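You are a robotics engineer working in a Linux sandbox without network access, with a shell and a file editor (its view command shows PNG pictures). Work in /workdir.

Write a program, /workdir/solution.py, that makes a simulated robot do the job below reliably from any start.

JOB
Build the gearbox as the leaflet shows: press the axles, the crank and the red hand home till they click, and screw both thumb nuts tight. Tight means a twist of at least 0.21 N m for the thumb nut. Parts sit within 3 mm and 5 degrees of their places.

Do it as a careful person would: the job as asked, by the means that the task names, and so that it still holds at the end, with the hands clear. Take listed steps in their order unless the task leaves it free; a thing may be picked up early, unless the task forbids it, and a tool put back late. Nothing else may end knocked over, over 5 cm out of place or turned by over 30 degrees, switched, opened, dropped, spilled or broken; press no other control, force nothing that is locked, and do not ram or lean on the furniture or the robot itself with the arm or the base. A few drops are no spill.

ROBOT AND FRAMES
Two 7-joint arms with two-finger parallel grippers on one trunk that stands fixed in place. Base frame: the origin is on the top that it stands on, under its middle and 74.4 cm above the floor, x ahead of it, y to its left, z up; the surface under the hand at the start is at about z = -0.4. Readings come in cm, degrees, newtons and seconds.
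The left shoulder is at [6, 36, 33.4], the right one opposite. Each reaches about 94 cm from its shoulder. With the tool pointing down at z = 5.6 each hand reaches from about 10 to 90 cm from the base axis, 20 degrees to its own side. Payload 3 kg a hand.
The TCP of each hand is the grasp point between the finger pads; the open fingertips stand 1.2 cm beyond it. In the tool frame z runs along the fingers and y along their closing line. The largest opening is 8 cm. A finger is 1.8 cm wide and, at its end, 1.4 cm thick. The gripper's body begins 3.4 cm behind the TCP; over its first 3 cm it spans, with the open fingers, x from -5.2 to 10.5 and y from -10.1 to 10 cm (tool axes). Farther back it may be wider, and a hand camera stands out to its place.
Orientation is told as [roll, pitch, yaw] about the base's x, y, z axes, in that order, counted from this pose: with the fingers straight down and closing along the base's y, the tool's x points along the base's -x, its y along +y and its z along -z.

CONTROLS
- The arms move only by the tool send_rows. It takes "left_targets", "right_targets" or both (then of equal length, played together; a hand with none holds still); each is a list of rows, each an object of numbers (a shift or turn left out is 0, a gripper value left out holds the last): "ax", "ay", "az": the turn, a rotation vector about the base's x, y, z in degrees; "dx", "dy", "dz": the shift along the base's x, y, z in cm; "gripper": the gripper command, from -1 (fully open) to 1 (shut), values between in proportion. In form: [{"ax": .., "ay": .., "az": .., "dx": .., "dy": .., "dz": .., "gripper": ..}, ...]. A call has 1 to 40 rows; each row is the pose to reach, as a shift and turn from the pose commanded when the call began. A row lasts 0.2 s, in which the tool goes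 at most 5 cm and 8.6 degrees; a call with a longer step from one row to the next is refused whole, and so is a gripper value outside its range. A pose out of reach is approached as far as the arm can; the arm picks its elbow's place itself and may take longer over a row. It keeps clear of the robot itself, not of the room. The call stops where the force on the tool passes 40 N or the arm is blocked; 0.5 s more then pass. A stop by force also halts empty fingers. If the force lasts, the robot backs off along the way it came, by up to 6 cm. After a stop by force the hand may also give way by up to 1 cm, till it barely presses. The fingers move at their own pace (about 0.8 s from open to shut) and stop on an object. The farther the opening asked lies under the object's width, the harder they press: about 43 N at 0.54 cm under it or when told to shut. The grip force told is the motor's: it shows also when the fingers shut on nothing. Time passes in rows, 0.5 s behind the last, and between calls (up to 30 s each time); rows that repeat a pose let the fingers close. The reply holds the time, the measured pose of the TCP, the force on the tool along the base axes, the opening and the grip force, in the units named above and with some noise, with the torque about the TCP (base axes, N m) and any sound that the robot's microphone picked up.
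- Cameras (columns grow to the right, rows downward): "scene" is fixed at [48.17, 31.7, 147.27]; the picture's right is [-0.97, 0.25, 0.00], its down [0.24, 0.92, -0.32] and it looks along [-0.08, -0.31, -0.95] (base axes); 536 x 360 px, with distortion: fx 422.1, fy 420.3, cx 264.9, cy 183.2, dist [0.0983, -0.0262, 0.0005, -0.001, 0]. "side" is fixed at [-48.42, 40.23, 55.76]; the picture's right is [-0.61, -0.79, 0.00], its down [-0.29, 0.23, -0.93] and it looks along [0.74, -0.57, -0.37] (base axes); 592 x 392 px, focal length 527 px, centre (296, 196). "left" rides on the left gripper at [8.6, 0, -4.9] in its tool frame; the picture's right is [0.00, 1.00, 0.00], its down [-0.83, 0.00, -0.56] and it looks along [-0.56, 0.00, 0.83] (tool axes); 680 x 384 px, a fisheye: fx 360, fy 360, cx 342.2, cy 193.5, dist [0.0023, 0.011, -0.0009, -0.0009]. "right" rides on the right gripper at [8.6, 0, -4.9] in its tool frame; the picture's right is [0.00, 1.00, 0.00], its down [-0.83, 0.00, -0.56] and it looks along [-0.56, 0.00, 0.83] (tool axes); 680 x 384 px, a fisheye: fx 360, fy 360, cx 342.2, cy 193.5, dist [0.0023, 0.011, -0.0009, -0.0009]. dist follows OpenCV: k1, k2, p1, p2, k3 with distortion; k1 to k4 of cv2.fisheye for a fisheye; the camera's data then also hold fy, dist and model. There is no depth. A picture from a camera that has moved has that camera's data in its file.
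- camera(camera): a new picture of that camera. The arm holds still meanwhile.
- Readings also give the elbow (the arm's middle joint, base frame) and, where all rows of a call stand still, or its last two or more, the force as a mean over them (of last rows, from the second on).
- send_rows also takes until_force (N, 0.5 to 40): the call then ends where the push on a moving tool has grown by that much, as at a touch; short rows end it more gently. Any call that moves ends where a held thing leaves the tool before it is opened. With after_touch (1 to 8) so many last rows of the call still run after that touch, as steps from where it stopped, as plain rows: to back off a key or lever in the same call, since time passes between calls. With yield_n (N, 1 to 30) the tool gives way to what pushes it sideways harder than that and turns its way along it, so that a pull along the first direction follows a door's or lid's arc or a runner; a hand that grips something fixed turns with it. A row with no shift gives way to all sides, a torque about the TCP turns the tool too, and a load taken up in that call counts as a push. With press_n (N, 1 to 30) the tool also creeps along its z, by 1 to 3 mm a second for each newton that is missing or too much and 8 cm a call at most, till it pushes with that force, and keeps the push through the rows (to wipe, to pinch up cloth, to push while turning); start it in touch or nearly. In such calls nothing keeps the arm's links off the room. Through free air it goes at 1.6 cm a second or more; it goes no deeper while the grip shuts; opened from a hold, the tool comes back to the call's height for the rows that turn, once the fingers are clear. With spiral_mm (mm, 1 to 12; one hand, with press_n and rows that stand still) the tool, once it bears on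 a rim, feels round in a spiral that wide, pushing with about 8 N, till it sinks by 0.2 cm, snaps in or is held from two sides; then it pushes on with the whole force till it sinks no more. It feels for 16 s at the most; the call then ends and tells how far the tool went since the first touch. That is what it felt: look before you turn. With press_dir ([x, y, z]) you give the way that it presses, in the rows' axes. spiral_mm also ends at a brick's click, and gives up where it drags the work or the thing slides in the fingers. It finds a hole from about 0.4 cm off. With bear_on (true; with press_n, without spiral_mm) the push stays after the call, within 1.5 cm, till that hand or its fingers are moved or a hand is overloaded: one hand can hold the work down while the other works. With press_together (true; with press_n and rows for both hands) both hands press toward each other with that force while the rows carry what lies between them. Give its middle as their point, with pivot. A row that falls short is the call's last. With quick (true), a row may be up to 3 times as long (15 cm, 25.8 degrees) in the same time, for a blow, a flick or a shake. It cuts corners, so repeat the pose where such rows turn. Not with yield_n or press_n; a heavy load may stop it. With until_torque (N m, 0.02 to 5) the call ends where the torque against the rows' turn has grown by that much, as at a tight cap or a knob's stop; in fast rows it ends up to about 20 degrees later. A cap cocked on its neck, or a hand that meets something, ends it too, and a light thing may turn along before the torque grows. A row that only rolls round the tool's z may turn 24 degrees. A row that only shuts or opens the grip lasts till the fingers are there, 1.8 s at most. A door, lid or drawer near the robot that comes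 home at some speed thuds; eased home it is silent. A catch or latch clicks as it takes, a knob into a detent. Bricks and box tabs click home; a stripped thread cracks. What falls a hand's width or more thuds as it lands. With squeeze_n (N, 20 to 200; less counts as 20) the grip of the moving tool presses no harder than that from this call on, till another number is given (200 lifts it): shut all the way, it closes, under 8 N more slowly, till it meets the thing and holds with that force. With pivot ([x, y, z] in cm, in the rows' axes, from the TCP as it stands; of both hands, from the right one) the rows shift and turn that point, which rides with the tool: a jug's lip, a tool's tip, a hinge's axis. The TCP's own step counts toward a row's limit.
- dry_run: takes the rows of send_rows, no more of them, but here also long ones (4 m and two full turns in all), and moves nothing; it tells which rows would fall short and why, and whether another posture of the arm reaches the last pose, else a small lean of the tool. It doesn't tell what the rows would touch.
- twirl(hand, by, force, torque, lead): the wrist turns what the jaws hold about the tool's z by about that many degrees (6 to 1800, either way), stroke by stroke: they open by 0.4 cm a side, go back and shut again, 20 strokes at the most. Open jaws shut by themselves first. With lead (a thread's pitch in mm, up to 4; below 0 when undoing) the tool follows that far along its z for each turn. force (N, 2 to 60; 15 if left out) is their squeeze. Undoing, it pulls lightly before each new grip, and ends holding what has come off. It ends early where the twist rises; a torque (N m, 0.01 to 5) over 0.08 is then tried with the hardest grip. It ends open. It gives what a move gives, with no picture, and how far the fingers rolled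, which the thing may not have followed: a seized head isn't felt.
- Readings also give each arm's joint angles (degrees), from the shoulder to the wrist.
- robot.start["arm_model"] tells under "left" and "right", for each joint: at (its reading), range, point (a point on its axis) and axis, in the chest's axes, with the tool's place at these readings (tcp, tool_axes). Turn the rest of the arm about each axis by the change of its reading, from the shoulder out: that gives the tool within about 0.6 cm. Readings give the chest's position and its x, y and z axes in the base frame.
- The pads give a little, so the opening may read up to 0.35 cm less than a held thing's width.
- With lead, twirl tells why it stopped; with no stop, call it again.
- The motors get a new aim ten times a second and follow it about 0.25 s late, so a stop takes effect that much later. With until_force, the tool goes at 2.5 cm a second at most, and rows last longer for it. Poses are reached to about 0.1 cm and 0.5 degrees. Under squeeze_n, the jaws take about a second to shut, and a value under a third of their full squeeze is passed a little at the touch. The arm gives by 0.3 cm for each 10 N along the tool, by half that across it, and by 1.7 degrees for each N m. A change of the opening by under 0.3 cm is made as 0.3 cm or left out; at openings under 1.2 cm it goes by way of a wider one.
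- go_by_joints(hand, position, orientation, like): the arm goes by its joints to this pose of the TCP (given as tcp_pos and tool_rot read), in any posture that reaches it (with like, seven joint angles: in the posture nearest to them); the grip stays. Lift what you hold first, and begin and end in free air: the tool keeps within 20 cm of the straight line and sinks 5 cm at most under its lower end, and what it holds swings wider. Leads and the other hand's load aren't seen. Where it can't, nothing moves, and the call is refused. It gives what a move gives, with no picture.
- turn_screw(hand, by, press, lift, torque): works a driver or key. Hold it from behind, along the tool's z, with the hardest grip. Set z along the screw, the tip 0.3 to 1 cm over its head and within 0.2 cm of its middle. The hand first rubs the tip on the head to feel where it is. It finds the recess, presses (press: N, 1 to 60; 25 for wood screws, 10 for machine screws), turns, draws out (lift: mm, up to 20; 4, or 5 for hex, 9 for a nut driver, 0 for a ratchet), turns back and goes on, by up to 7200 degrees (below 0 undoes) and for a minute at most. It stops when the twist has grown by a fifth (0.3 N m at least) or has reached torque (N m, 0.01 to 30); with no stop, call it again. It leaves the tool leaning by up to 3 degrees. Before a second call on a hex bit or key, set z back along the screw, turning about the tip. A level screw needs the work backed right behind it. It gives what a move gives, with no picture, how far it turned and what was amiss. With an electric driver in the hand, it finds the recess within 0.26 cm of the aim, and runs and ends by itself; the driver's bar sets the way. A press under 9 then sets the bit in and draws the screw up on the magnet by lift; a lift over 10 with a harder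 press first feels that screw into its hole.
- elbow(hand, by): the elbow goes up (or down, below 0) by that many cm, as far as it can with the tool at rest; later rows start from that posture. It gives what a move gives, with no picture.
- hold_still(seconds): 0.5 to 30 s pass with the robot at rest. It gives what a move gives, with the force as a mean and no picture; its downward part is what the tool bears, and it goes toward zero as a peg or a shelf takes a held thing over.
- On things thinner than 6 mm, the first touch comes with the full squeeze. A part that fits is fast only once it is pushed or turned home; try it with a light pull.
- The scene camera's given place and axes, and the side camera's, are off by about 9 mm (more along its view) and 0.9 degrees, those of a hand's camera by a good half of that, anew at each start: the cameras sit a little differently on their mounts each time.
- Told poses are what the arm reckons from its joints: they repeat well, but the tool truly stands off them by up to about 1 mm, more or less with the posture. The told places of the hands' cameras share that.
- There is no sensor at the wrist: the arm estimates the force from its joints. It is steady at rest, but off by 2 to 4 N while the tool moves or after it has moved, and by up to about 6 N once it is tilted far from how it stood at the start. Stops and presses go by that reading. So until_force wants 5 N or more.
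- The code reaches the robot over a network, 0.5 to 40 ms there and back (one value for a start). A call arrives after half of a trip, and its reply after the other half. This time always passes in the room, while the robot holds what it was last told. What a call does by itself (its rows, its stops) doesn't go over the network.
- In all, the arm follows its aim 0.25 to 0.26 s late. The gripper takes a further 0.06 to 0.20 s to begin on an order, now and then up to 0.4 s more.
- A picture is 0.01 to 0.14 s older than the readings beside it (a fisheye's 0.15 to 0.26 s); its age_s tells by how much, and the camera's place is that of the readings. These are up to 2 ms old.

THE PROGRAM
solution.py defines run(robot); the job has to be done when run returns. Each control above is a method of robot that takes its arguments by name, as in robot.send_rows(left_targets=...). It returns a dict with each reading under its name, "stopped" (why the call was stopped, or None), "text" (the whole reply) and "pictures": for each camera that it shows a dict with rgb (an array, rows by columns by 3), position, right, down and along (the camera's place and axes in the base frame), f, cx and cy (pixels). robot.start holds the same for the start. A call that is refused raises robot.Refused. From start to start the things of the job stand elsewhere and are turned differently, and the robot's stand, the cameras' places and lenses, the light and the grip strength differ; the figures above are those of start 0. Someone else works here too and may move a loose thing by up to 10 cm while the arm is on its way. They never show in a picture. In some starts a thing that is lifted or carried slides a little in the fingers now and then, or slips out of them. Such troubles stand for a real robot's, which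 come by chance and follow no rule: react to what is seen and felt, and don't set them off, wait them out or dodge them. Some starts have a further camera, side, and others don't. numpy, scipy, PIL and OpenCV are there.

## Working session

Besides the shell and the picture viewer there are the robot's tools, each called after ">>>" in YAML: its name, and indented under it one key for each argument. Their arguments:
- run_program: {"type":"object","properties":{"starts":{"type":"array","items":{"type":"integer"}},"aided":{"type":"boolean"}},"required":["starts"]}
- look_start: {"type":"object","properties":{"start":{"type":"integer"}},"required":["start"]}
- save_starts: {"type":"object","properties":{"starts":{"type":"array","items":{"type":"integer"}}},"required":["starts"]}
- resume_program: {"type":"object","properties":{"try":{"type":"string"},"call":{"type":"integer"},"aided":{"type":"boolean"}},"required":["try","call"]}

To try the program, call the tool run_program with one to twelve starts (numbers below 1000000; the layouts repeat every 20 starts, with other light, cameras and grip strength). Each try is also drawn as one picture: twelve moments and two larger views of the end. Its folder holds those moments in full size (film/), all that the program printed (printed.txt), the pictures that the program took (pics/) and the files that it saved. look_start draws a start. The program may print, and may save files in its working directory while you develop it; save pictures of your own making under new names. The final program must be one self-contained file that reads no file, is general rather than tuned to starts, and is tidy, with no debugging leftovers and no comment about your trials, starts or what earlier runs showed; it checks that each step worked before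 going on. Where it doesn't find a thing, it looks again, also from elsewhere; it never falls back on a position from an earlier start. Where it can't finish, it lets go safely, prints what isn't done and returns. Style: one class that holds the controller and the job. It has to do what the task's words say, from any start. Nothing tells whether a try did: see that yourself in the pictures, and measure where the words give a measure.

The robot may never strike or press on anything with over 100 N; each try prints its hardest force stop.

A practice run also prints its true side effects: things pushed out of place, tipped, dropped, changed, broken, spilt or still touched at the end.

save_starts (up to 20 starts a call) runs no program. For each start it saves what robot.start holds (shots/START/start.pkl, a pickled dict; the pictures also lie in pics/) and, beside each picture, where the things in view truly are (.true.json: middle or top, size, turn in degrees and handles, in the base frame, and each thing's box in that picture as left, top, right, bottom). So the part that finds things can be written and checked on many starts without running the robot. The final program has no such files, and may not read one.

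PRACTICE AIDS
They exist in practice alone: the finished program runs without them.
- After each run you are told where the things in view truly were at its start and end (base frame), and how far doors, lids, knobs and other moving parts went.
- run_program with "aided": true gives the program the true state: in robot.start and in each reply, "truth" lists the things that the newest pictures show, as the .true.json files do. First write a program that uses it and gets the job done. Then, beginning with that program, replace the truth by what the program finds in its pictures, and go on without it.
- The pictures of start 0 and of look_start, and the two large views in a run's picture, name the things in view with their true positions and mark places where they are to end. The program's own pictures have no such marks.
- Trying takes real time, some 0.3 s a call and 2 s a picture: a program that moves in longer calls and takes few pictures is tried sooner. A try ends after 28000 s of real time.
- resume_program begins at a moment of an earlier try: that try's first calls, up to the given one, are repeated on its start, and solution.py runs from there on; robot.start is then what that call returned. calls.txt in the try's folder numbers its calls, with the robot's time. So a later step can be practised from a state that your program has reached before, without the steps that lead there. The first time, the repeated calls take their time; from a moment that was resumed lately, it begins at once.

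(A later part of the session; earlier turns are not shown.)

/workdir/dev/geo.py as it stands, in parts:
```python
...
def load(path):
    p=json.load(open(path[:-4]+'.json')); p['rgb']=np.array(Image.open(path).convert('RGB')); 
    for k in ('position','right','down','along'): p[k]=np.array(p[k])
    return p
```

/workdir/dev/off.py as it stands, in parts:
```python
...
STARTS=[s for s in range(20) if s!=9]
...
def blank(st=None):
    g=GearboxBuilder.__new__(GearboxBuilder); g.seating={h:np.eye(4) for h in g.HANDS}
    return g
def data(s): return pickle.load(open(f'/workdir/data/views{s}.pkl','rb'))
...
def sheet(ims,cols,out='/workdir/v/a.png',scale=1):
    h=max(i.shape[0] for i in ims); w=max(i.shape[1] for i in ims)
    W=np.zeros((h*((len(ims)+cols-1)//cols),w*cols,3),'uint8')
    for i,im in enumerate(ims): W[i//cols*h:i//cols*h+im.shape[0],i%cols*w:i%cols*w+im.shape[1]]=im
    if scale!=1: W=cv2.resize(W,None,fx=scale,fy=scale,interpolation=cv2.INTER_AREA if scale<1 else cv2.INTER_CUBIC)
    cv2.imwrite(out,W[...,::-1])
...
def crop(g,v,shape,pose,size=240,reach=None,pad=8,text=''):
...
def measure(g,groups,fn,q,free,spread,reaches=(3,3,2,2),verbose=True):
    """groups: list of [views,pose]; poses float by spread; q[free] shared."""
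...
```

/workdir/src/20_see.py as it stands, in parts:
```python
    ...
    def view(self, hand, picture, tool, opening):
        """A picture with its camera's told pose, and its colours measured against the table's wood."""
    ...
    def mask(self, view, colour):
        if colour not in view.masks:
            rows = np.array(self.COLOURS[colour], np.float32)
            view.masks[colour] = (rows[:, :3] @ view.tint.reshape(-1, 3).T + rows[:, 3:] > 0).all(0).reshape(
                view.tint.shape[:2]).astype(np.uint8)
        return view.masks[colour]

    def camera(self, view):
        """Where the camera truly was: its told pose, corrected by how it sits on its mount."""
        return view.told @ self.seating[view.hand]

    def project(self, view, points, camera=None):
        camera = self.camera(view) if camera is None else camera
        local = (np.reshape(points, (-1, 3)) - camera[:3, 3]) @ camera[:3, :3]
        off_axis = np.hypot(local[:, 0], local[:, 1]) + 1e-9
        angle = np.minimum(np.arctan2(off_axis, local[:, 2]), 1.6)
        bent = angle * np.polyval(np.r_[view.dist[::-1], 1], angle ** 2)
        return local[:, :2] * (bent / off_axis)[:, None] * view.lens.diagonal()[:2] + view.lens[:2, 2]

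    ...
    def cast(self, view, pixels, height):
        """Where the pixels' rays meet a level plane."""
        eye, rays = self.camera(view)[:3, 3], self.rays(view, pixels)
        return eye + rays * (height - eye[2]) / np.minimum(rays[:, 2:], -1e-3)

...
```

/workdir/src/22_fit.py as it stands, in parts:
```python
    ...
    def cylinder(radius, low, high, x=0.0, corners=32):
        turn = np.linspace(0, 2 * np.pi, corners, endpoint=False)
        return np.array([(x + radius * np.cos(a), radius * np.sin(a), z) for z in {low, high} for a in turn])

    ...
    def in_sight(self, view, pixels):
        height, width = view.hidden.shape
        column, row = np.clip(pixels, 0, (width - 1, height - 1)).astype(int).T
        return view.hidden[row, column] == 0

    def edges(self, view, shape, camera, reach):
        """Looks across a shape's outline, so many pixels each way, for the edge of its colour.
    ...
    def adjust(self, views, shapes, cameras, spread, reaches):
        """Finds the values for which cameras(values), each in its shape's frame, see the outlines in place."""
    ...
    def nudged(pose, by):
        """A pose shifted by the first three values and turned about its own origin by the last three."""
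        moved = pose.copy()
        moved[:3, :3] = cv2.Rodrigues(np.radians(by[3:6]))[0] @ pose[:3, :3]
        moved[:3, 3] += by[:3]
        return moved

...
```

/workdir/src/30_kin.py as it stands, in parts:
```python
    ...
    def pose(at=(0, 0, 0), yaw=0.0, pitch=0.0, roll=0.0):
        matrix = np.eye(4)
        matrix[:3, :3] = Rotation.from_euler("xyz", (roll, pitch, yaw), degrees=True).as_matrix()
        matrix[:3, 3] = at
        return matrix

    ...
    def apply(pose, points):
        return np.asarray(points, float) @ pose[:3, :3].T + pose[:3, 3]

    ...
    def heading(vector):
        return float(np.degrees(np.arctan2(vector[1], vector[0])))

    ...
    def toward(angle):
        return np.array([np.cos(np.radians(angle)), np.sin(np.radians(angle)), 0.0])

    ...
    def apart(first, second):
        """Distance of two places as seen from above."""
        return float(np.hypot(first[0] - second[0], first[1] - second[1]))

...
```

View /workdir/v/a.png

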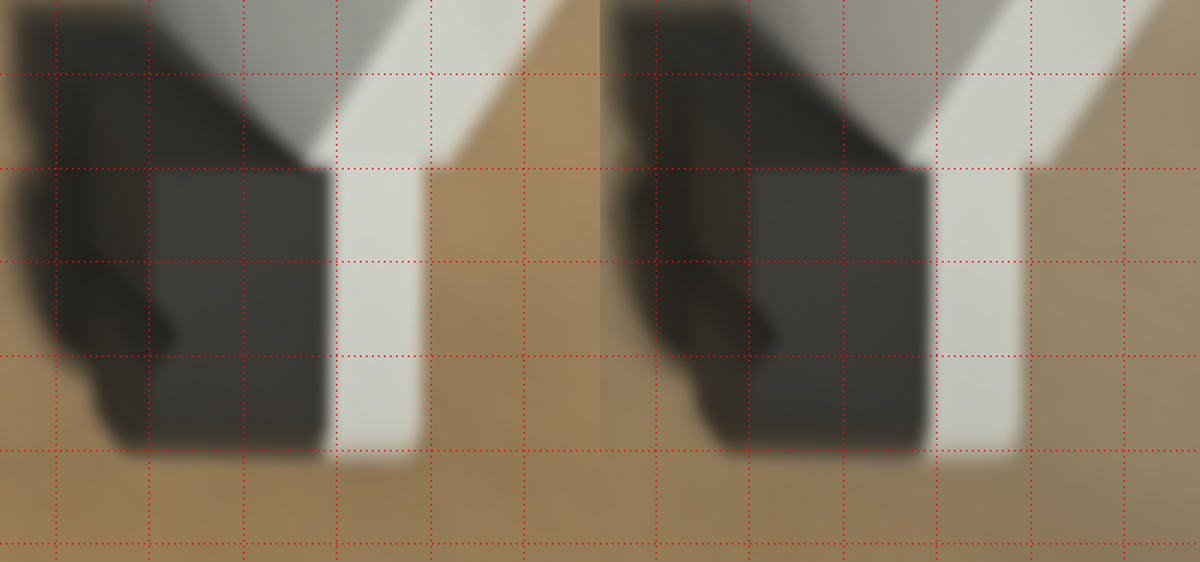

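```bash
cd /workdir && cat > /tmp/t.py <<'E'
exec(open('/workdir/dev/off.py').read())
import copy
g=blank(); C={}
shape={'grey':[g.box((-16.5,16.5),(-5,5),(2,))],'orange':[g.box((-15.5,-9.5),(-4.7,-2.9),(2.04,))],'green':[g.box((9.5,15.5),(-4.7,-2.9),(2.04,))],
      'black':[g.cylinder(.43,2,2,x) for x in (-8.175,-2.725,2.725,8.175)]}
pads={'neutral':[np.array([(.87,sd*y,z) for y,z in ((4.05,.93),(5.45,.93),(5.45,-.55))]) for sd in (1,-1)]}
def bare(v):
    w=copy.copy(v); w.hidden=np.pad(np.zeros((376,672),'uint8'),4,constant_values=1); return w
Z=[];F=[]
for s in STARTS:
    st,V=data(s); T=st['truth'][0]; B=g.pose((*T['centre'][:2],T['foot_top_z'][0]),T['yaw'])
    for h in g.HANDS:
        g.seating[h]=np.eye(4)
        vs=[g.view(h,v[2],v[3],8) for v in V if v[1]==h and v[0]=='calib']
        ws=[bare(g.view(h,v[2],v[3],8)) for v in V if v[1]==h]
        told=np.array([v.told for v in vs]); rel=np.array([np.linalg.inv(w.tool)@w.told for w in ws]); rel[:]=rel.mean(0)
        f=lambda b:np.concatenate([np.linalg.inv(g.nudged(B,b[:6]))@told,rel])@g.nudged(np.eye(4),b[6:])
        val=g.adjust(vs+ws,[shape]*len(vs)+[pads]*len(ws),f,(1,1,.5,0.1,0.1,2,.5,.5,.8,.7,.7,.7),(30,20,12,6,3,3,2))
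        g.seating[h]=g.nudged(np.eye(4),val[6:]); P=g.nudged(B,val[:6]); C[s,h]=(g.seating[h],P)
        d=np.array([g.fit([v],shape,P,(.5,.5,0,0,0,1),(3,2))[:2,3]-P[:2,3] for v in vs])
        fv=g.adjust(ws,[pads]*len(ws),lambda b:np.linalg.inv(g.nudged(np.eye(4),b))@rel@g.seating[h],(.3,.3,.3,0,0,1),(3,3,2)); F.append(fv)
        print(s,h[0],len(vs),val.round(2),(abs(d).max()*10).round(2),fv[[0,1,2,5]].round(2)); Z.append(val)
for k in (0,1): print(np.mean(Z[k::2],0),np.std(Z[k::2],0),np.mean(F[k::2],0),sep='\n')
print('yaw diff',np.std(np.array(Z)[0::2,5]-np.array(Z)[1::2,5]))
pickle.dump(C,open('data/calib.pkl','wb'))
E
python3 /tmp/t.py | tail -22
```

```text
12 r 7 [-0.02  0.    0.   -0.09  0.    0.18 -0.52 -0.15  0.43 -0.32 -0.46  0.45] 0.98 [ 0.    0.   -0.    0.06]
13 l 7 [-0.03 -0.07  0.06  0.04  0.02 -0.2  -0.51  0.16  0.11 -0.14  0.06  0.11] 1.35 [-0.   -0.    0.01 -0.06]
13 r 7 [-0.02 -0.02 -0.   -0.07 -0.   -0.37  0.52  0.34 -0.01  0.05  0.27 -0.17] 0.78 [-0.    0.    0.    0.04]
14 l 7 [-0.02 -0.07  0.03 -0.03 -0.    0.67  0.34 -0.74  0.04  0.25 -0.13  0.25] 1.06 [-0.    0.01  0.    0.06]
14 r 7 [-0.01 -0.04 -0.05 -0.08  0.01  0.25  0.07 -0.1  -0.05 -0.29 -0.16  0.32] 1.27 [-0.    0.    0.    0.01]
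15 l 7 [-0.    0.02 -0.07 -0.   -0.03  0.22  0.18  0.23 -0.2  -0.43  0.54 -0.7 ] 0.61 [-0.    0.    0.    0.01]
15 r 7 [-0.04 -0.01 -0.06  0.02  0.    0.17  0.14  0.29  0.49 -0.41 -0.28  0.35] 0.94 [ 0.   -0.   -0.   -0.04]
16 l 7 [ 0.01 -0.01 -0.   -0.04 -0.01  0.17  0.11  0.12 -0.74 -0.23 -0.2   0.05] 0.53 [ 0.   -0.   -0.   -0.02]
16 r 7 [ 0.07 -0.05 -0.08 -0.08  0.   -0.24  0.23  0.   -0.   -0.27 -0.13 -0.34] 0.33 [0. 0. 0. 0.]
17 l 7 [-0.04  0.02 -0.06  0.02  0.01  0.32 -0.64 -0.06  0.6   0.14  0.61  0.1 ] 0.33 [-0.    0.    0.    0.02]
17 r 7 [ 0.02 -0.04 -0.13 -0.07  0.01  0.12 -0.39 -0.17 -0.   -0.33  0.16  0.05] 0.85 [-0.    0.    0.    0.01]
18 l 7 [-0.06  0.06 -0.03  0.03 -0.01 -0.05  0.44 -0.32  0.37 -0.5   0.16  0.1 ] 0.89 [0.   0.   0.   0.01]
18 r 7 [ 0.    0.06  0.01  0.    0.   -0.15  0.04  0.36  0.14 -0.3   0.47 -0.45] 0.44 [-0.    0.01  0.    0.09]
19 l 7 [-0.01  0.1  -0.1   0.07 -0.02  0.4   0.04  0.72 -0.1   0.15  0.74 -0.43] 0.83 [-0.   -0.    0.   -0.03]
19 r 7 [ 0.02  0.01 -0.01  0.01 -0.06  0.15 -0.06 -0.18 -0.44  0.07  0.2   0.19] 0.77 [ 0.   -0.    0.   -0.04]
[-0.012 -0.009  0.002 -0.001 -0.009  0.124 -0.067 -0.04   0.141 -0.186  0.265 -0.003]
[0.056 0.052 0.057 0.045 0.017 0.348 0.365 0.309 0.575 0.363 0.318 0.276]
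[-0.001  0.002  0.001  0.     0.     0.019]
[-0.001 -0.008 -0.012 -0.028 -0.006 -0.118 -0.064 -0.03   0.034 -0.125  0.033  0.014]
[0.04  0.043 0.046 0.048 0.019 0.301 0.315 0.311 0.4   0.307 0.3   0.369]
[-0.     0.001  0.001  0.     0.     0.008]
yaw diff 0.19618584517583565
```

```bash
cd /workdir && ls runs/004_start3/pics/*.png | tr '\n' ' ' && cat > /tmp/t.py <<'E'
exec(open('/workdir/dev/off.py').read())
import geo
g=blank(); C=pickle.load(open('data/calib.pkl','rb')); s=3
st,V=data(s); T=st['truth']
for h in g.HANDS: g.seating[h]=C[s,h][0]
vs=[g.view(v[1],v[2],v[3],8) for v in V]
rel={v.hand:np.linalg.inv(v.told)@v.tool for v in vs}
for f in sorted(glob.glob('runs/004_start3/pics/*t.png')):
    h='left' if 'left' in f else 'right'; p=geo.load(f); w=g.view(h,p,np.eye(4),8); vs.append(g.view(h,p,w.told@rel[h],8))
def near(P,n=4):
    c=P[:3,3]+(0,0,1)
    ok=[v for v in vs if g.in_sight(v,g.project(v,c+g.cylinder(2,0,0,corners=8))).all()]
    return sorted(ok,key=lambda v:np.linalg.norm(g.camera(v)[:3,3]-c))[:n]
def tp(i): return g.pose((*T[i]['centre'][:2],T[i]['foot_top_z'][0]),T[i]['yaw'])
def blob(col,at,z):
    best=[]
    for v in near(g.pose(at)):
        n,lab,stt,cen=cv2.connectedComponentsWithStats(g.mask(v,col)); P=g.cast(v,cen[1:][stt[1:,4]>60],z); best.append(P[np.linalg.norm(P-at,axis=1).argmin()])
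    return np.median(best,0)
cy=g.cylinder
st_=lambda col:(lambda q:{col:[cy(q[i],0,q[i+1]) for i in range(0,len(q),2)]})
def crank(q):
    R,H,a0,a1,w,L,x,r,top=q
    return {'orange':[cy(R,0,H),g.box((0,L),(-w,w),(a0,a1))],'black':[cy(r,a1,top,x)]}
def hand(q):
    R,H,a0,a1,w,L=q
    return {'red':[cy(R,0,H),np.array([(x,y,z) for x,y in ((.9,w),(.9,-w),(L,0)) for z in (a0,a1)])]}
cr=blob('orange',(36,42,1),1); rd=blob('red',(21,5,1),1); nt=blob('brass',(34,37,.6),.6); print(cr,rd,nt)
jobs=[('pinion',st_('orange'),[1.8,1,.9,5.6,.55,6.9],tp(5),[0,2,3,4,5]),('white',st_('grey'),[3.5,1,1.8,2.1,1.1,4.3],tp(6),[0,4,5]),('green',st_('green'),[3.5,1,.9,4.1,.55,5.3],tp(8),[0,2,3,4,5]),
 ('nut',st_('brass'),[1.5,1.2],g.pose((*nt[:2],0)),[0,1]),('hand',hand,[1.1,2,0,.3,.4,2.3],g.pose((*rd[:2],0),-45),[0,1,3,5]),
 ('crank',crank,[1.1,1.8,0,.6,.5,4.5,3.9,.55,3.2],g.pose(cr+(0,1,0),-80,0,90),[0,1,3,4,5,6,7,8])]
ims=[]
for name,fn,q,P,free in jobs:
    sp=(1,1,.1,0,0,30 if name=='hand' else 0)
    W=near(P,6)
    if name=='crank':
        sp=(1,1,.3,10,10,30); c=[g.fit(W,fn(q),g.pose(cr,y,0,r)@g.pose((-1,0,-1)),sp,(20,12,6,3)) for y in range(0,360,45) for r in (90,-90)]
        P=max(c,key=lambda P:sum((g.edges(v,fn(q),np.linalg.inv(P)@g.camera(v),2)[:,8]>.9).mean() for v in W))
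    P=g.fit(W,fn(q),P,sp,(12,6,3)); G=[[[v for v in W if v.hand==h],P] for h in g.HANDS]; G=[x for x in G if x[0]]
    q=measure(g,G,fn,q,free,sp,(8,6,4,4,3,3,3,3),False); print(name,q,G[0][1][:3,3],Rotation.from_matrix(G[0][1][:3,:3]).as_euler('xyz',degrees=True))
    ims+=[crop(g,v,fn(q),x[1],300,text=name) for x in G for v in x[0]]
sheet(ims,6)
E
python3 /tmp/t.py
```

```text
runs/004_start3/pics/000_left.png runs/004_start3/pics/000_right.png runs/004_start3/pics/000_scene.png runs/004_start3/pics/000_side.png runs/004_start3/pics/005_left.png runs/004_start3/pics/010_left.png runs/004_start3/pics/014_left.png runs/004_start3/pics/019_left.png runs/004_start3/pics/023_left.png runs/004_start3/pics/028_left.png runs/004_start3/pics/031_left.png runs/004_start3/pics/035_left.png runs/004_start3/pics/037_left.png runs/004_start3/pics/042_right.png runs/004_start3/pics/047_right.png runs/004_start3/pics/052_right.png runs/004_start3/pics/056_right.png runs/004_start3/pics/061_right.png runs/004_start3/pics/066_right.png runs/004_start3/pics/071_right.png runs/004_start3/pics/074_right.png [36.225 42.736  1.   ] [20.243  4.959  1.   ] [34.592 37.983  0.6  ]
pinion [1.892 1.    0.882 5.589 0.487 6.781] [52.616 29.851  0.082] [   0.    0. -142.]
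white [3.411 1.    1.8   2.1   1.022 4.439] [ 40.03  -13.373  -0.073] [ 0.  0. 19.]
green [3.601 1.    0.883 4.044 0.511 5.409] [ 46.449 -24.623  -0.021] [ 0.  0. 13.]
nut [1.471 1.099] [34.386 38.1    0.469] [0. 0. 0.]
hand [1.088 1.596 0.    0.481 0.4   2.329] [20.206  4.867 -0.027] [  0.      0.    -56.137]
crank [1.173 0.939 0.    0.488 0.498 4.397 3.586 0.583 2.739] [36.673 48.397  1.042] [120.209  -6.867 -48.765]
```

View /workdir/v/a.png

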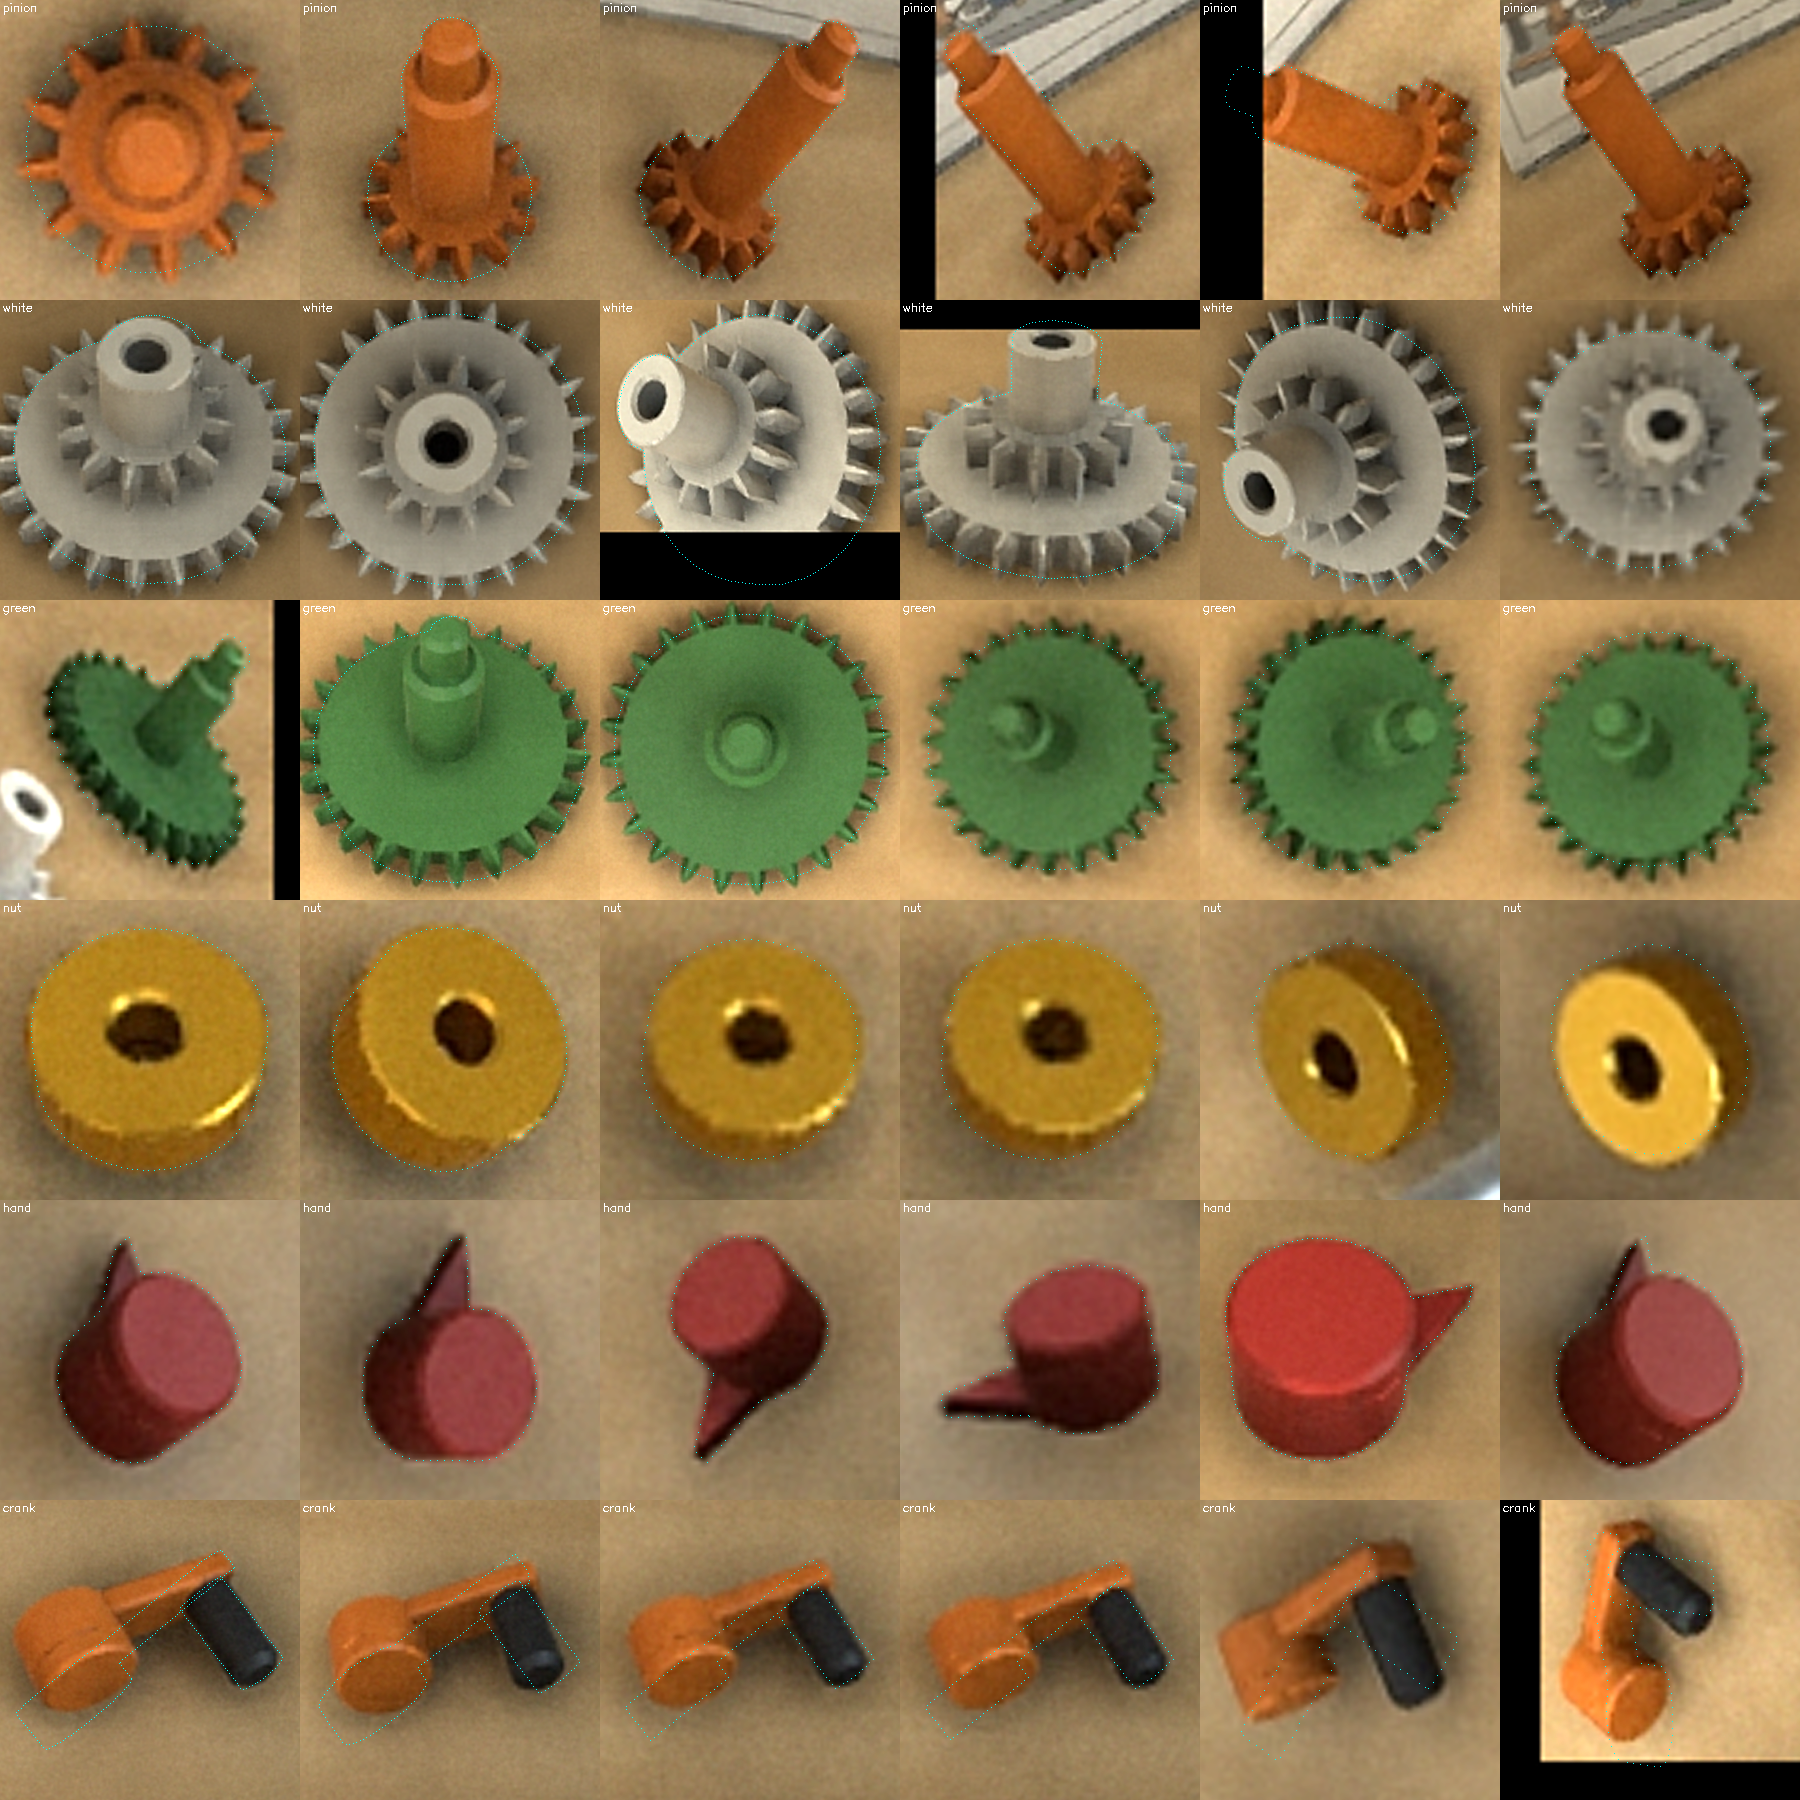

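```bash
cd /workdir && python3 - <<'E'
s=open('/tmp/t.py').read()
s=s.replace("blob('orange',(36,42,1),1)","blob('orange',(38,47,1),1)").replace("for name,fn,q,P,free in jobs:","for name,fn,q,P,free in jobs[-1:]:")
s=s.replace("[1.1,1.8,0,.6,.5,4.5,3.9,.55,3.2]","[1.1,1.6,.3,.8,.6,3.8,3.3,.5,3.]").replace("[0,1,3,4,5,6,7,8]","[0,1,2,3,4,5,6,7,8]").replace("W=near(P,6)","W=near(P,12)").replace("range(0,360,45)","range(0,360,30)")
s=s.replace("sheet(ims,6)","""P=g.pose((34.39,38.1,0)); W=sorted(near(P,40),key=lambda v:g.camera(v)[2,3]/g.apart(g.camera(v)[:3,3],P[:3,3]))
ims+=[crop(g,v,{'brass':[cy(1.5,.5,1.6)]},P,300) for v in W[:6]]
sheet(ims,6)""")
exec(s)
E
```

```text
[37.862 47.471  1.   ] [20.243  4.959  1.   ] [34.592 37.983  0.6  ]
crank [1.086 1.602 0.037 0.582 0.645 3.918 3.33  0.574 2.814] [38.032 48.446  1.09 ] [ 90.575   5.635 -63.51 ]
```

View /workdir/v/a.png

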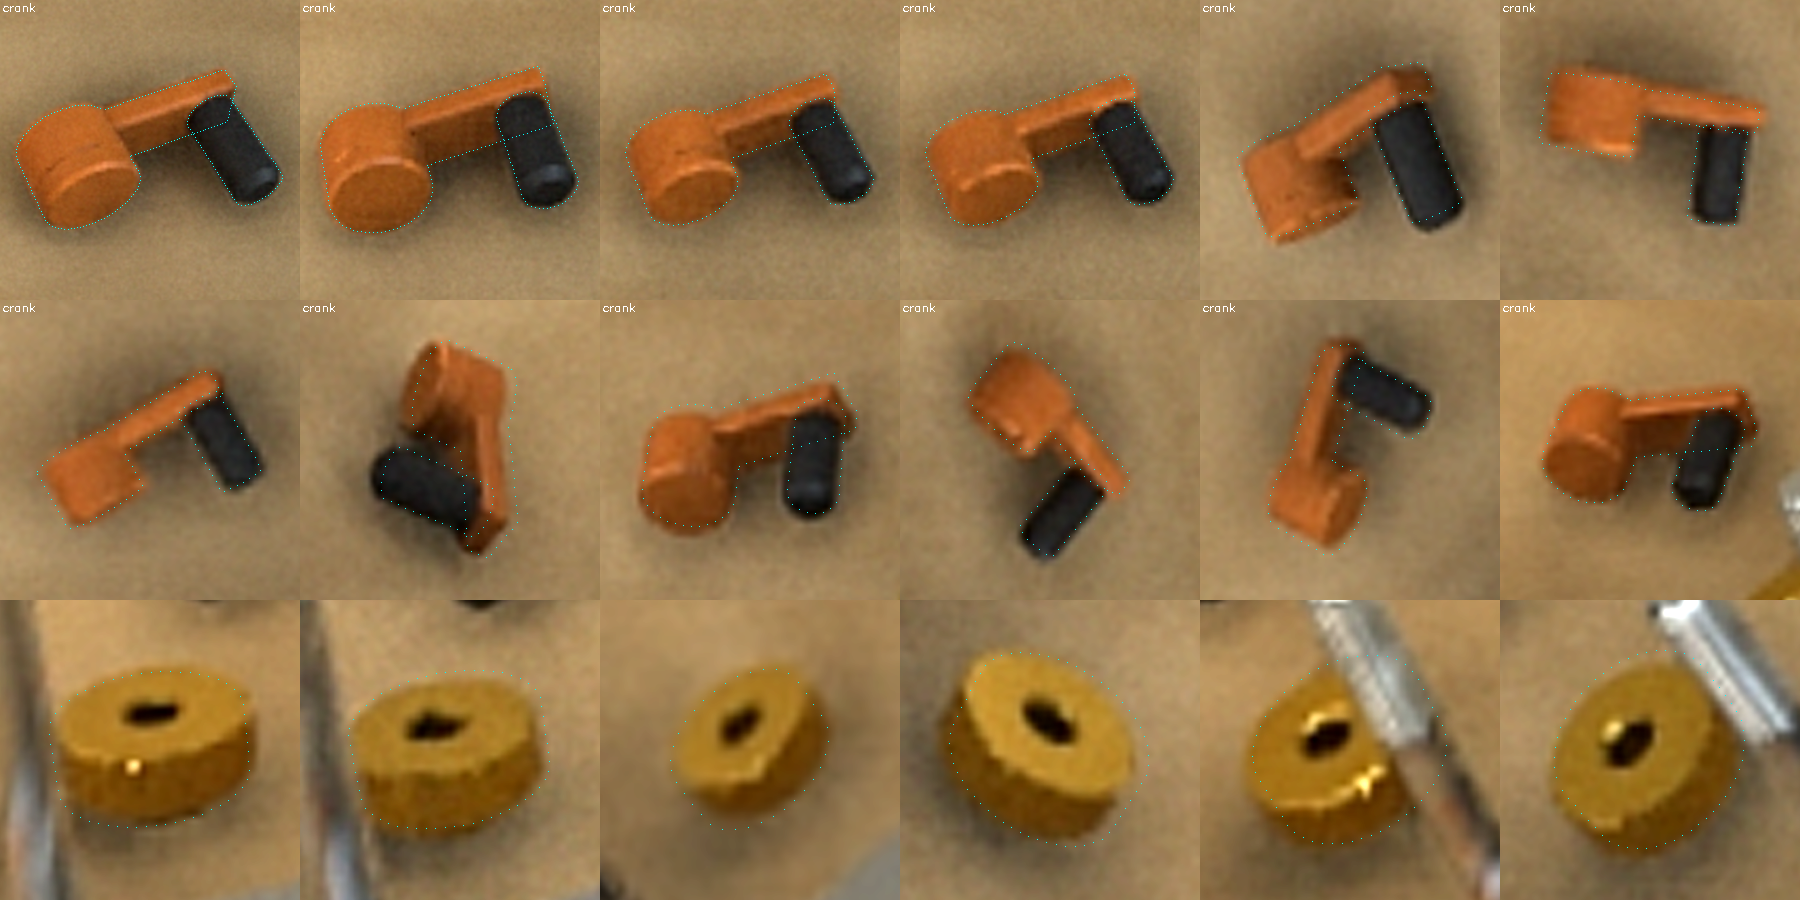

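```bash
cd /workdir && cat > /tmp/t.py <<'E'
exec(open('/workdir/dev/off.py').read())
g=blank(); C=pickle.load(open('data/calib.pkl','rb'))
cy=g.cylinder
st_=lambda col,*q:{col:[cy(q[i],0,q[i+1]) for i in range(0,len(q),2)]}
SH={1:st_('brass',.9,1),3:st_('brass',.9,2.1),4:st_('brass',.9,3.2),5:st_('orange',1.85,1,.9,5.6,.5,6.85),6:st_('grey',3.5,1,1.05,4.3),7:st_('blue',3.5,1,1.05,3.2),8:st_('green',3.5,1,.9,4.05,.5,5.3),9:st_('black',1.1,5.35),12:st_('brass',2.5,.9),11:{'brown':[g.box((-16.5,16.5),(-1.6,1.6),(0,1))]}}
E={i:[] for i in SH}
for s in STARTS:
    st,V=data(s); T=st['truth']
    for h in g.HANDS: g.seating[h]=C[s,h][0]
    vs=[g.view(v[1],v[2],v[3],8) for v in V]
    names=[t['name'] for t in T]
    for i,nm in ((1,'short brass collar'),(3,'medium brass collar'),(4,'tall brass collar'),(5,'input pinion'),(6,4.3),(7,3.2),(8,'output gear'),(9,'pillar sleeve'),(12,'scale ring'),(11,'wooden bridge')):
      for t in T:
        if not(t['name']==nm or (t['name']=='double gear' and abs(t['size'][2]-(nm if i in(6,7) else 0))<.2)): continue
        P=g.pose((*t['centre'][:2],T[0]['foot_top_z'][0]),t['yaw']); c=P[:3,3]+(0,0,1)
        for v in vs:
            d=np.linalg.norm(g.camera(v)[:3,3]-c)
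            if d<42 and g.in_sight(v,g.project(v,g.apply(P,np.vstack(list(SH[i].values())[0])))).all():
                Q=g.fit([v],SH[i],P,(1,1,0,0,0,2*(i==11)),(9,6,6) if i in(5,6,7,8) else (9,5,3)); e=Q[:3,3]-P[:3,3]; u=g.toward(g.heading(c-g.camera(v)[:3,3]))
                E[i].append((e@u,e@np.cross((0,0,1),u),d,*(e@P[:3,:2]),*e[:2],s))
for i,e in E.items():
    e=np.array(e); print(i,len(e),np.median(e[:,:7],0).round(2),(1.48*np.median(abs(e-np.median(e,0)),0))[:7].round(2))
print(np.array([e for e in E[8] if e[-1] in (2,3,4)]))
E
python3 /tmp/t.py
```

```text
1 170 [ 0.03  0.03 31.7   0.01 -0.    0.02 -0.02] [0.09 0.08 7.01 0.08 0.11 0.1  0.09]
3 60 [ 0.03  0.04 32.83 -0.02  0.01  0.01 -0.05] [0.1  0.1  5.91 0.11 0.11 0.12 0.12]
4 64 [ 0.01  0.03 34.01 -0.02  0.02  0.03 -0.04] [0.09 0.05 8.37 0.08 0.08 0.08 0.07]
5 54 [ 0.04  0.04 35.08  0.03 -0.04  0.04 -0.02] [0.13 0.08 7.51 0.11 0.1  0.1  0.09]
6 35 [ 0.12 -0.01 36.66 -0.   -0.01 -0.03 -0.05] [0.21 0.11 3.72 0.23 0.14 0.2  0.2 ]
7 17 [ 0.04  0.01 40.3  -0.03  0.03  0.    0.03] [0.13 0.13 1.72 0.07 0.2  0.13 0.1 ]
8 29 [-0.06  0.03 35.98  0.06  0.04  0.07  0.01] [0.11 0.1  4.09 0.13 0.11 0.13 0.11]
9 150 [ 0.07  0.02 32.9   0.02  0.    0.03 -0.01] [0.12 0.1  7.58 0.09 0.13 0.11 0.11]
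12 28 [ 0.05  0.01 40.07  0.01 -0.02  0.05 -0.03] [0.11 0.11 2.5  0.12 0.06 0.13 0.11]
11 75 [ 0.03  0.03 33.76 -0.01  0.03  0.04  0.02] [0.12 0.11 8.58 0.11 0.1  0.11 0.11]
[[ 0.102  0.061 41.068  0.108 -0.049  0.116 -0.024  3.   ]
 [-0.237 -0.271 38.743  0.075 -0.352  0.152 -0.327  3.   ]]
```

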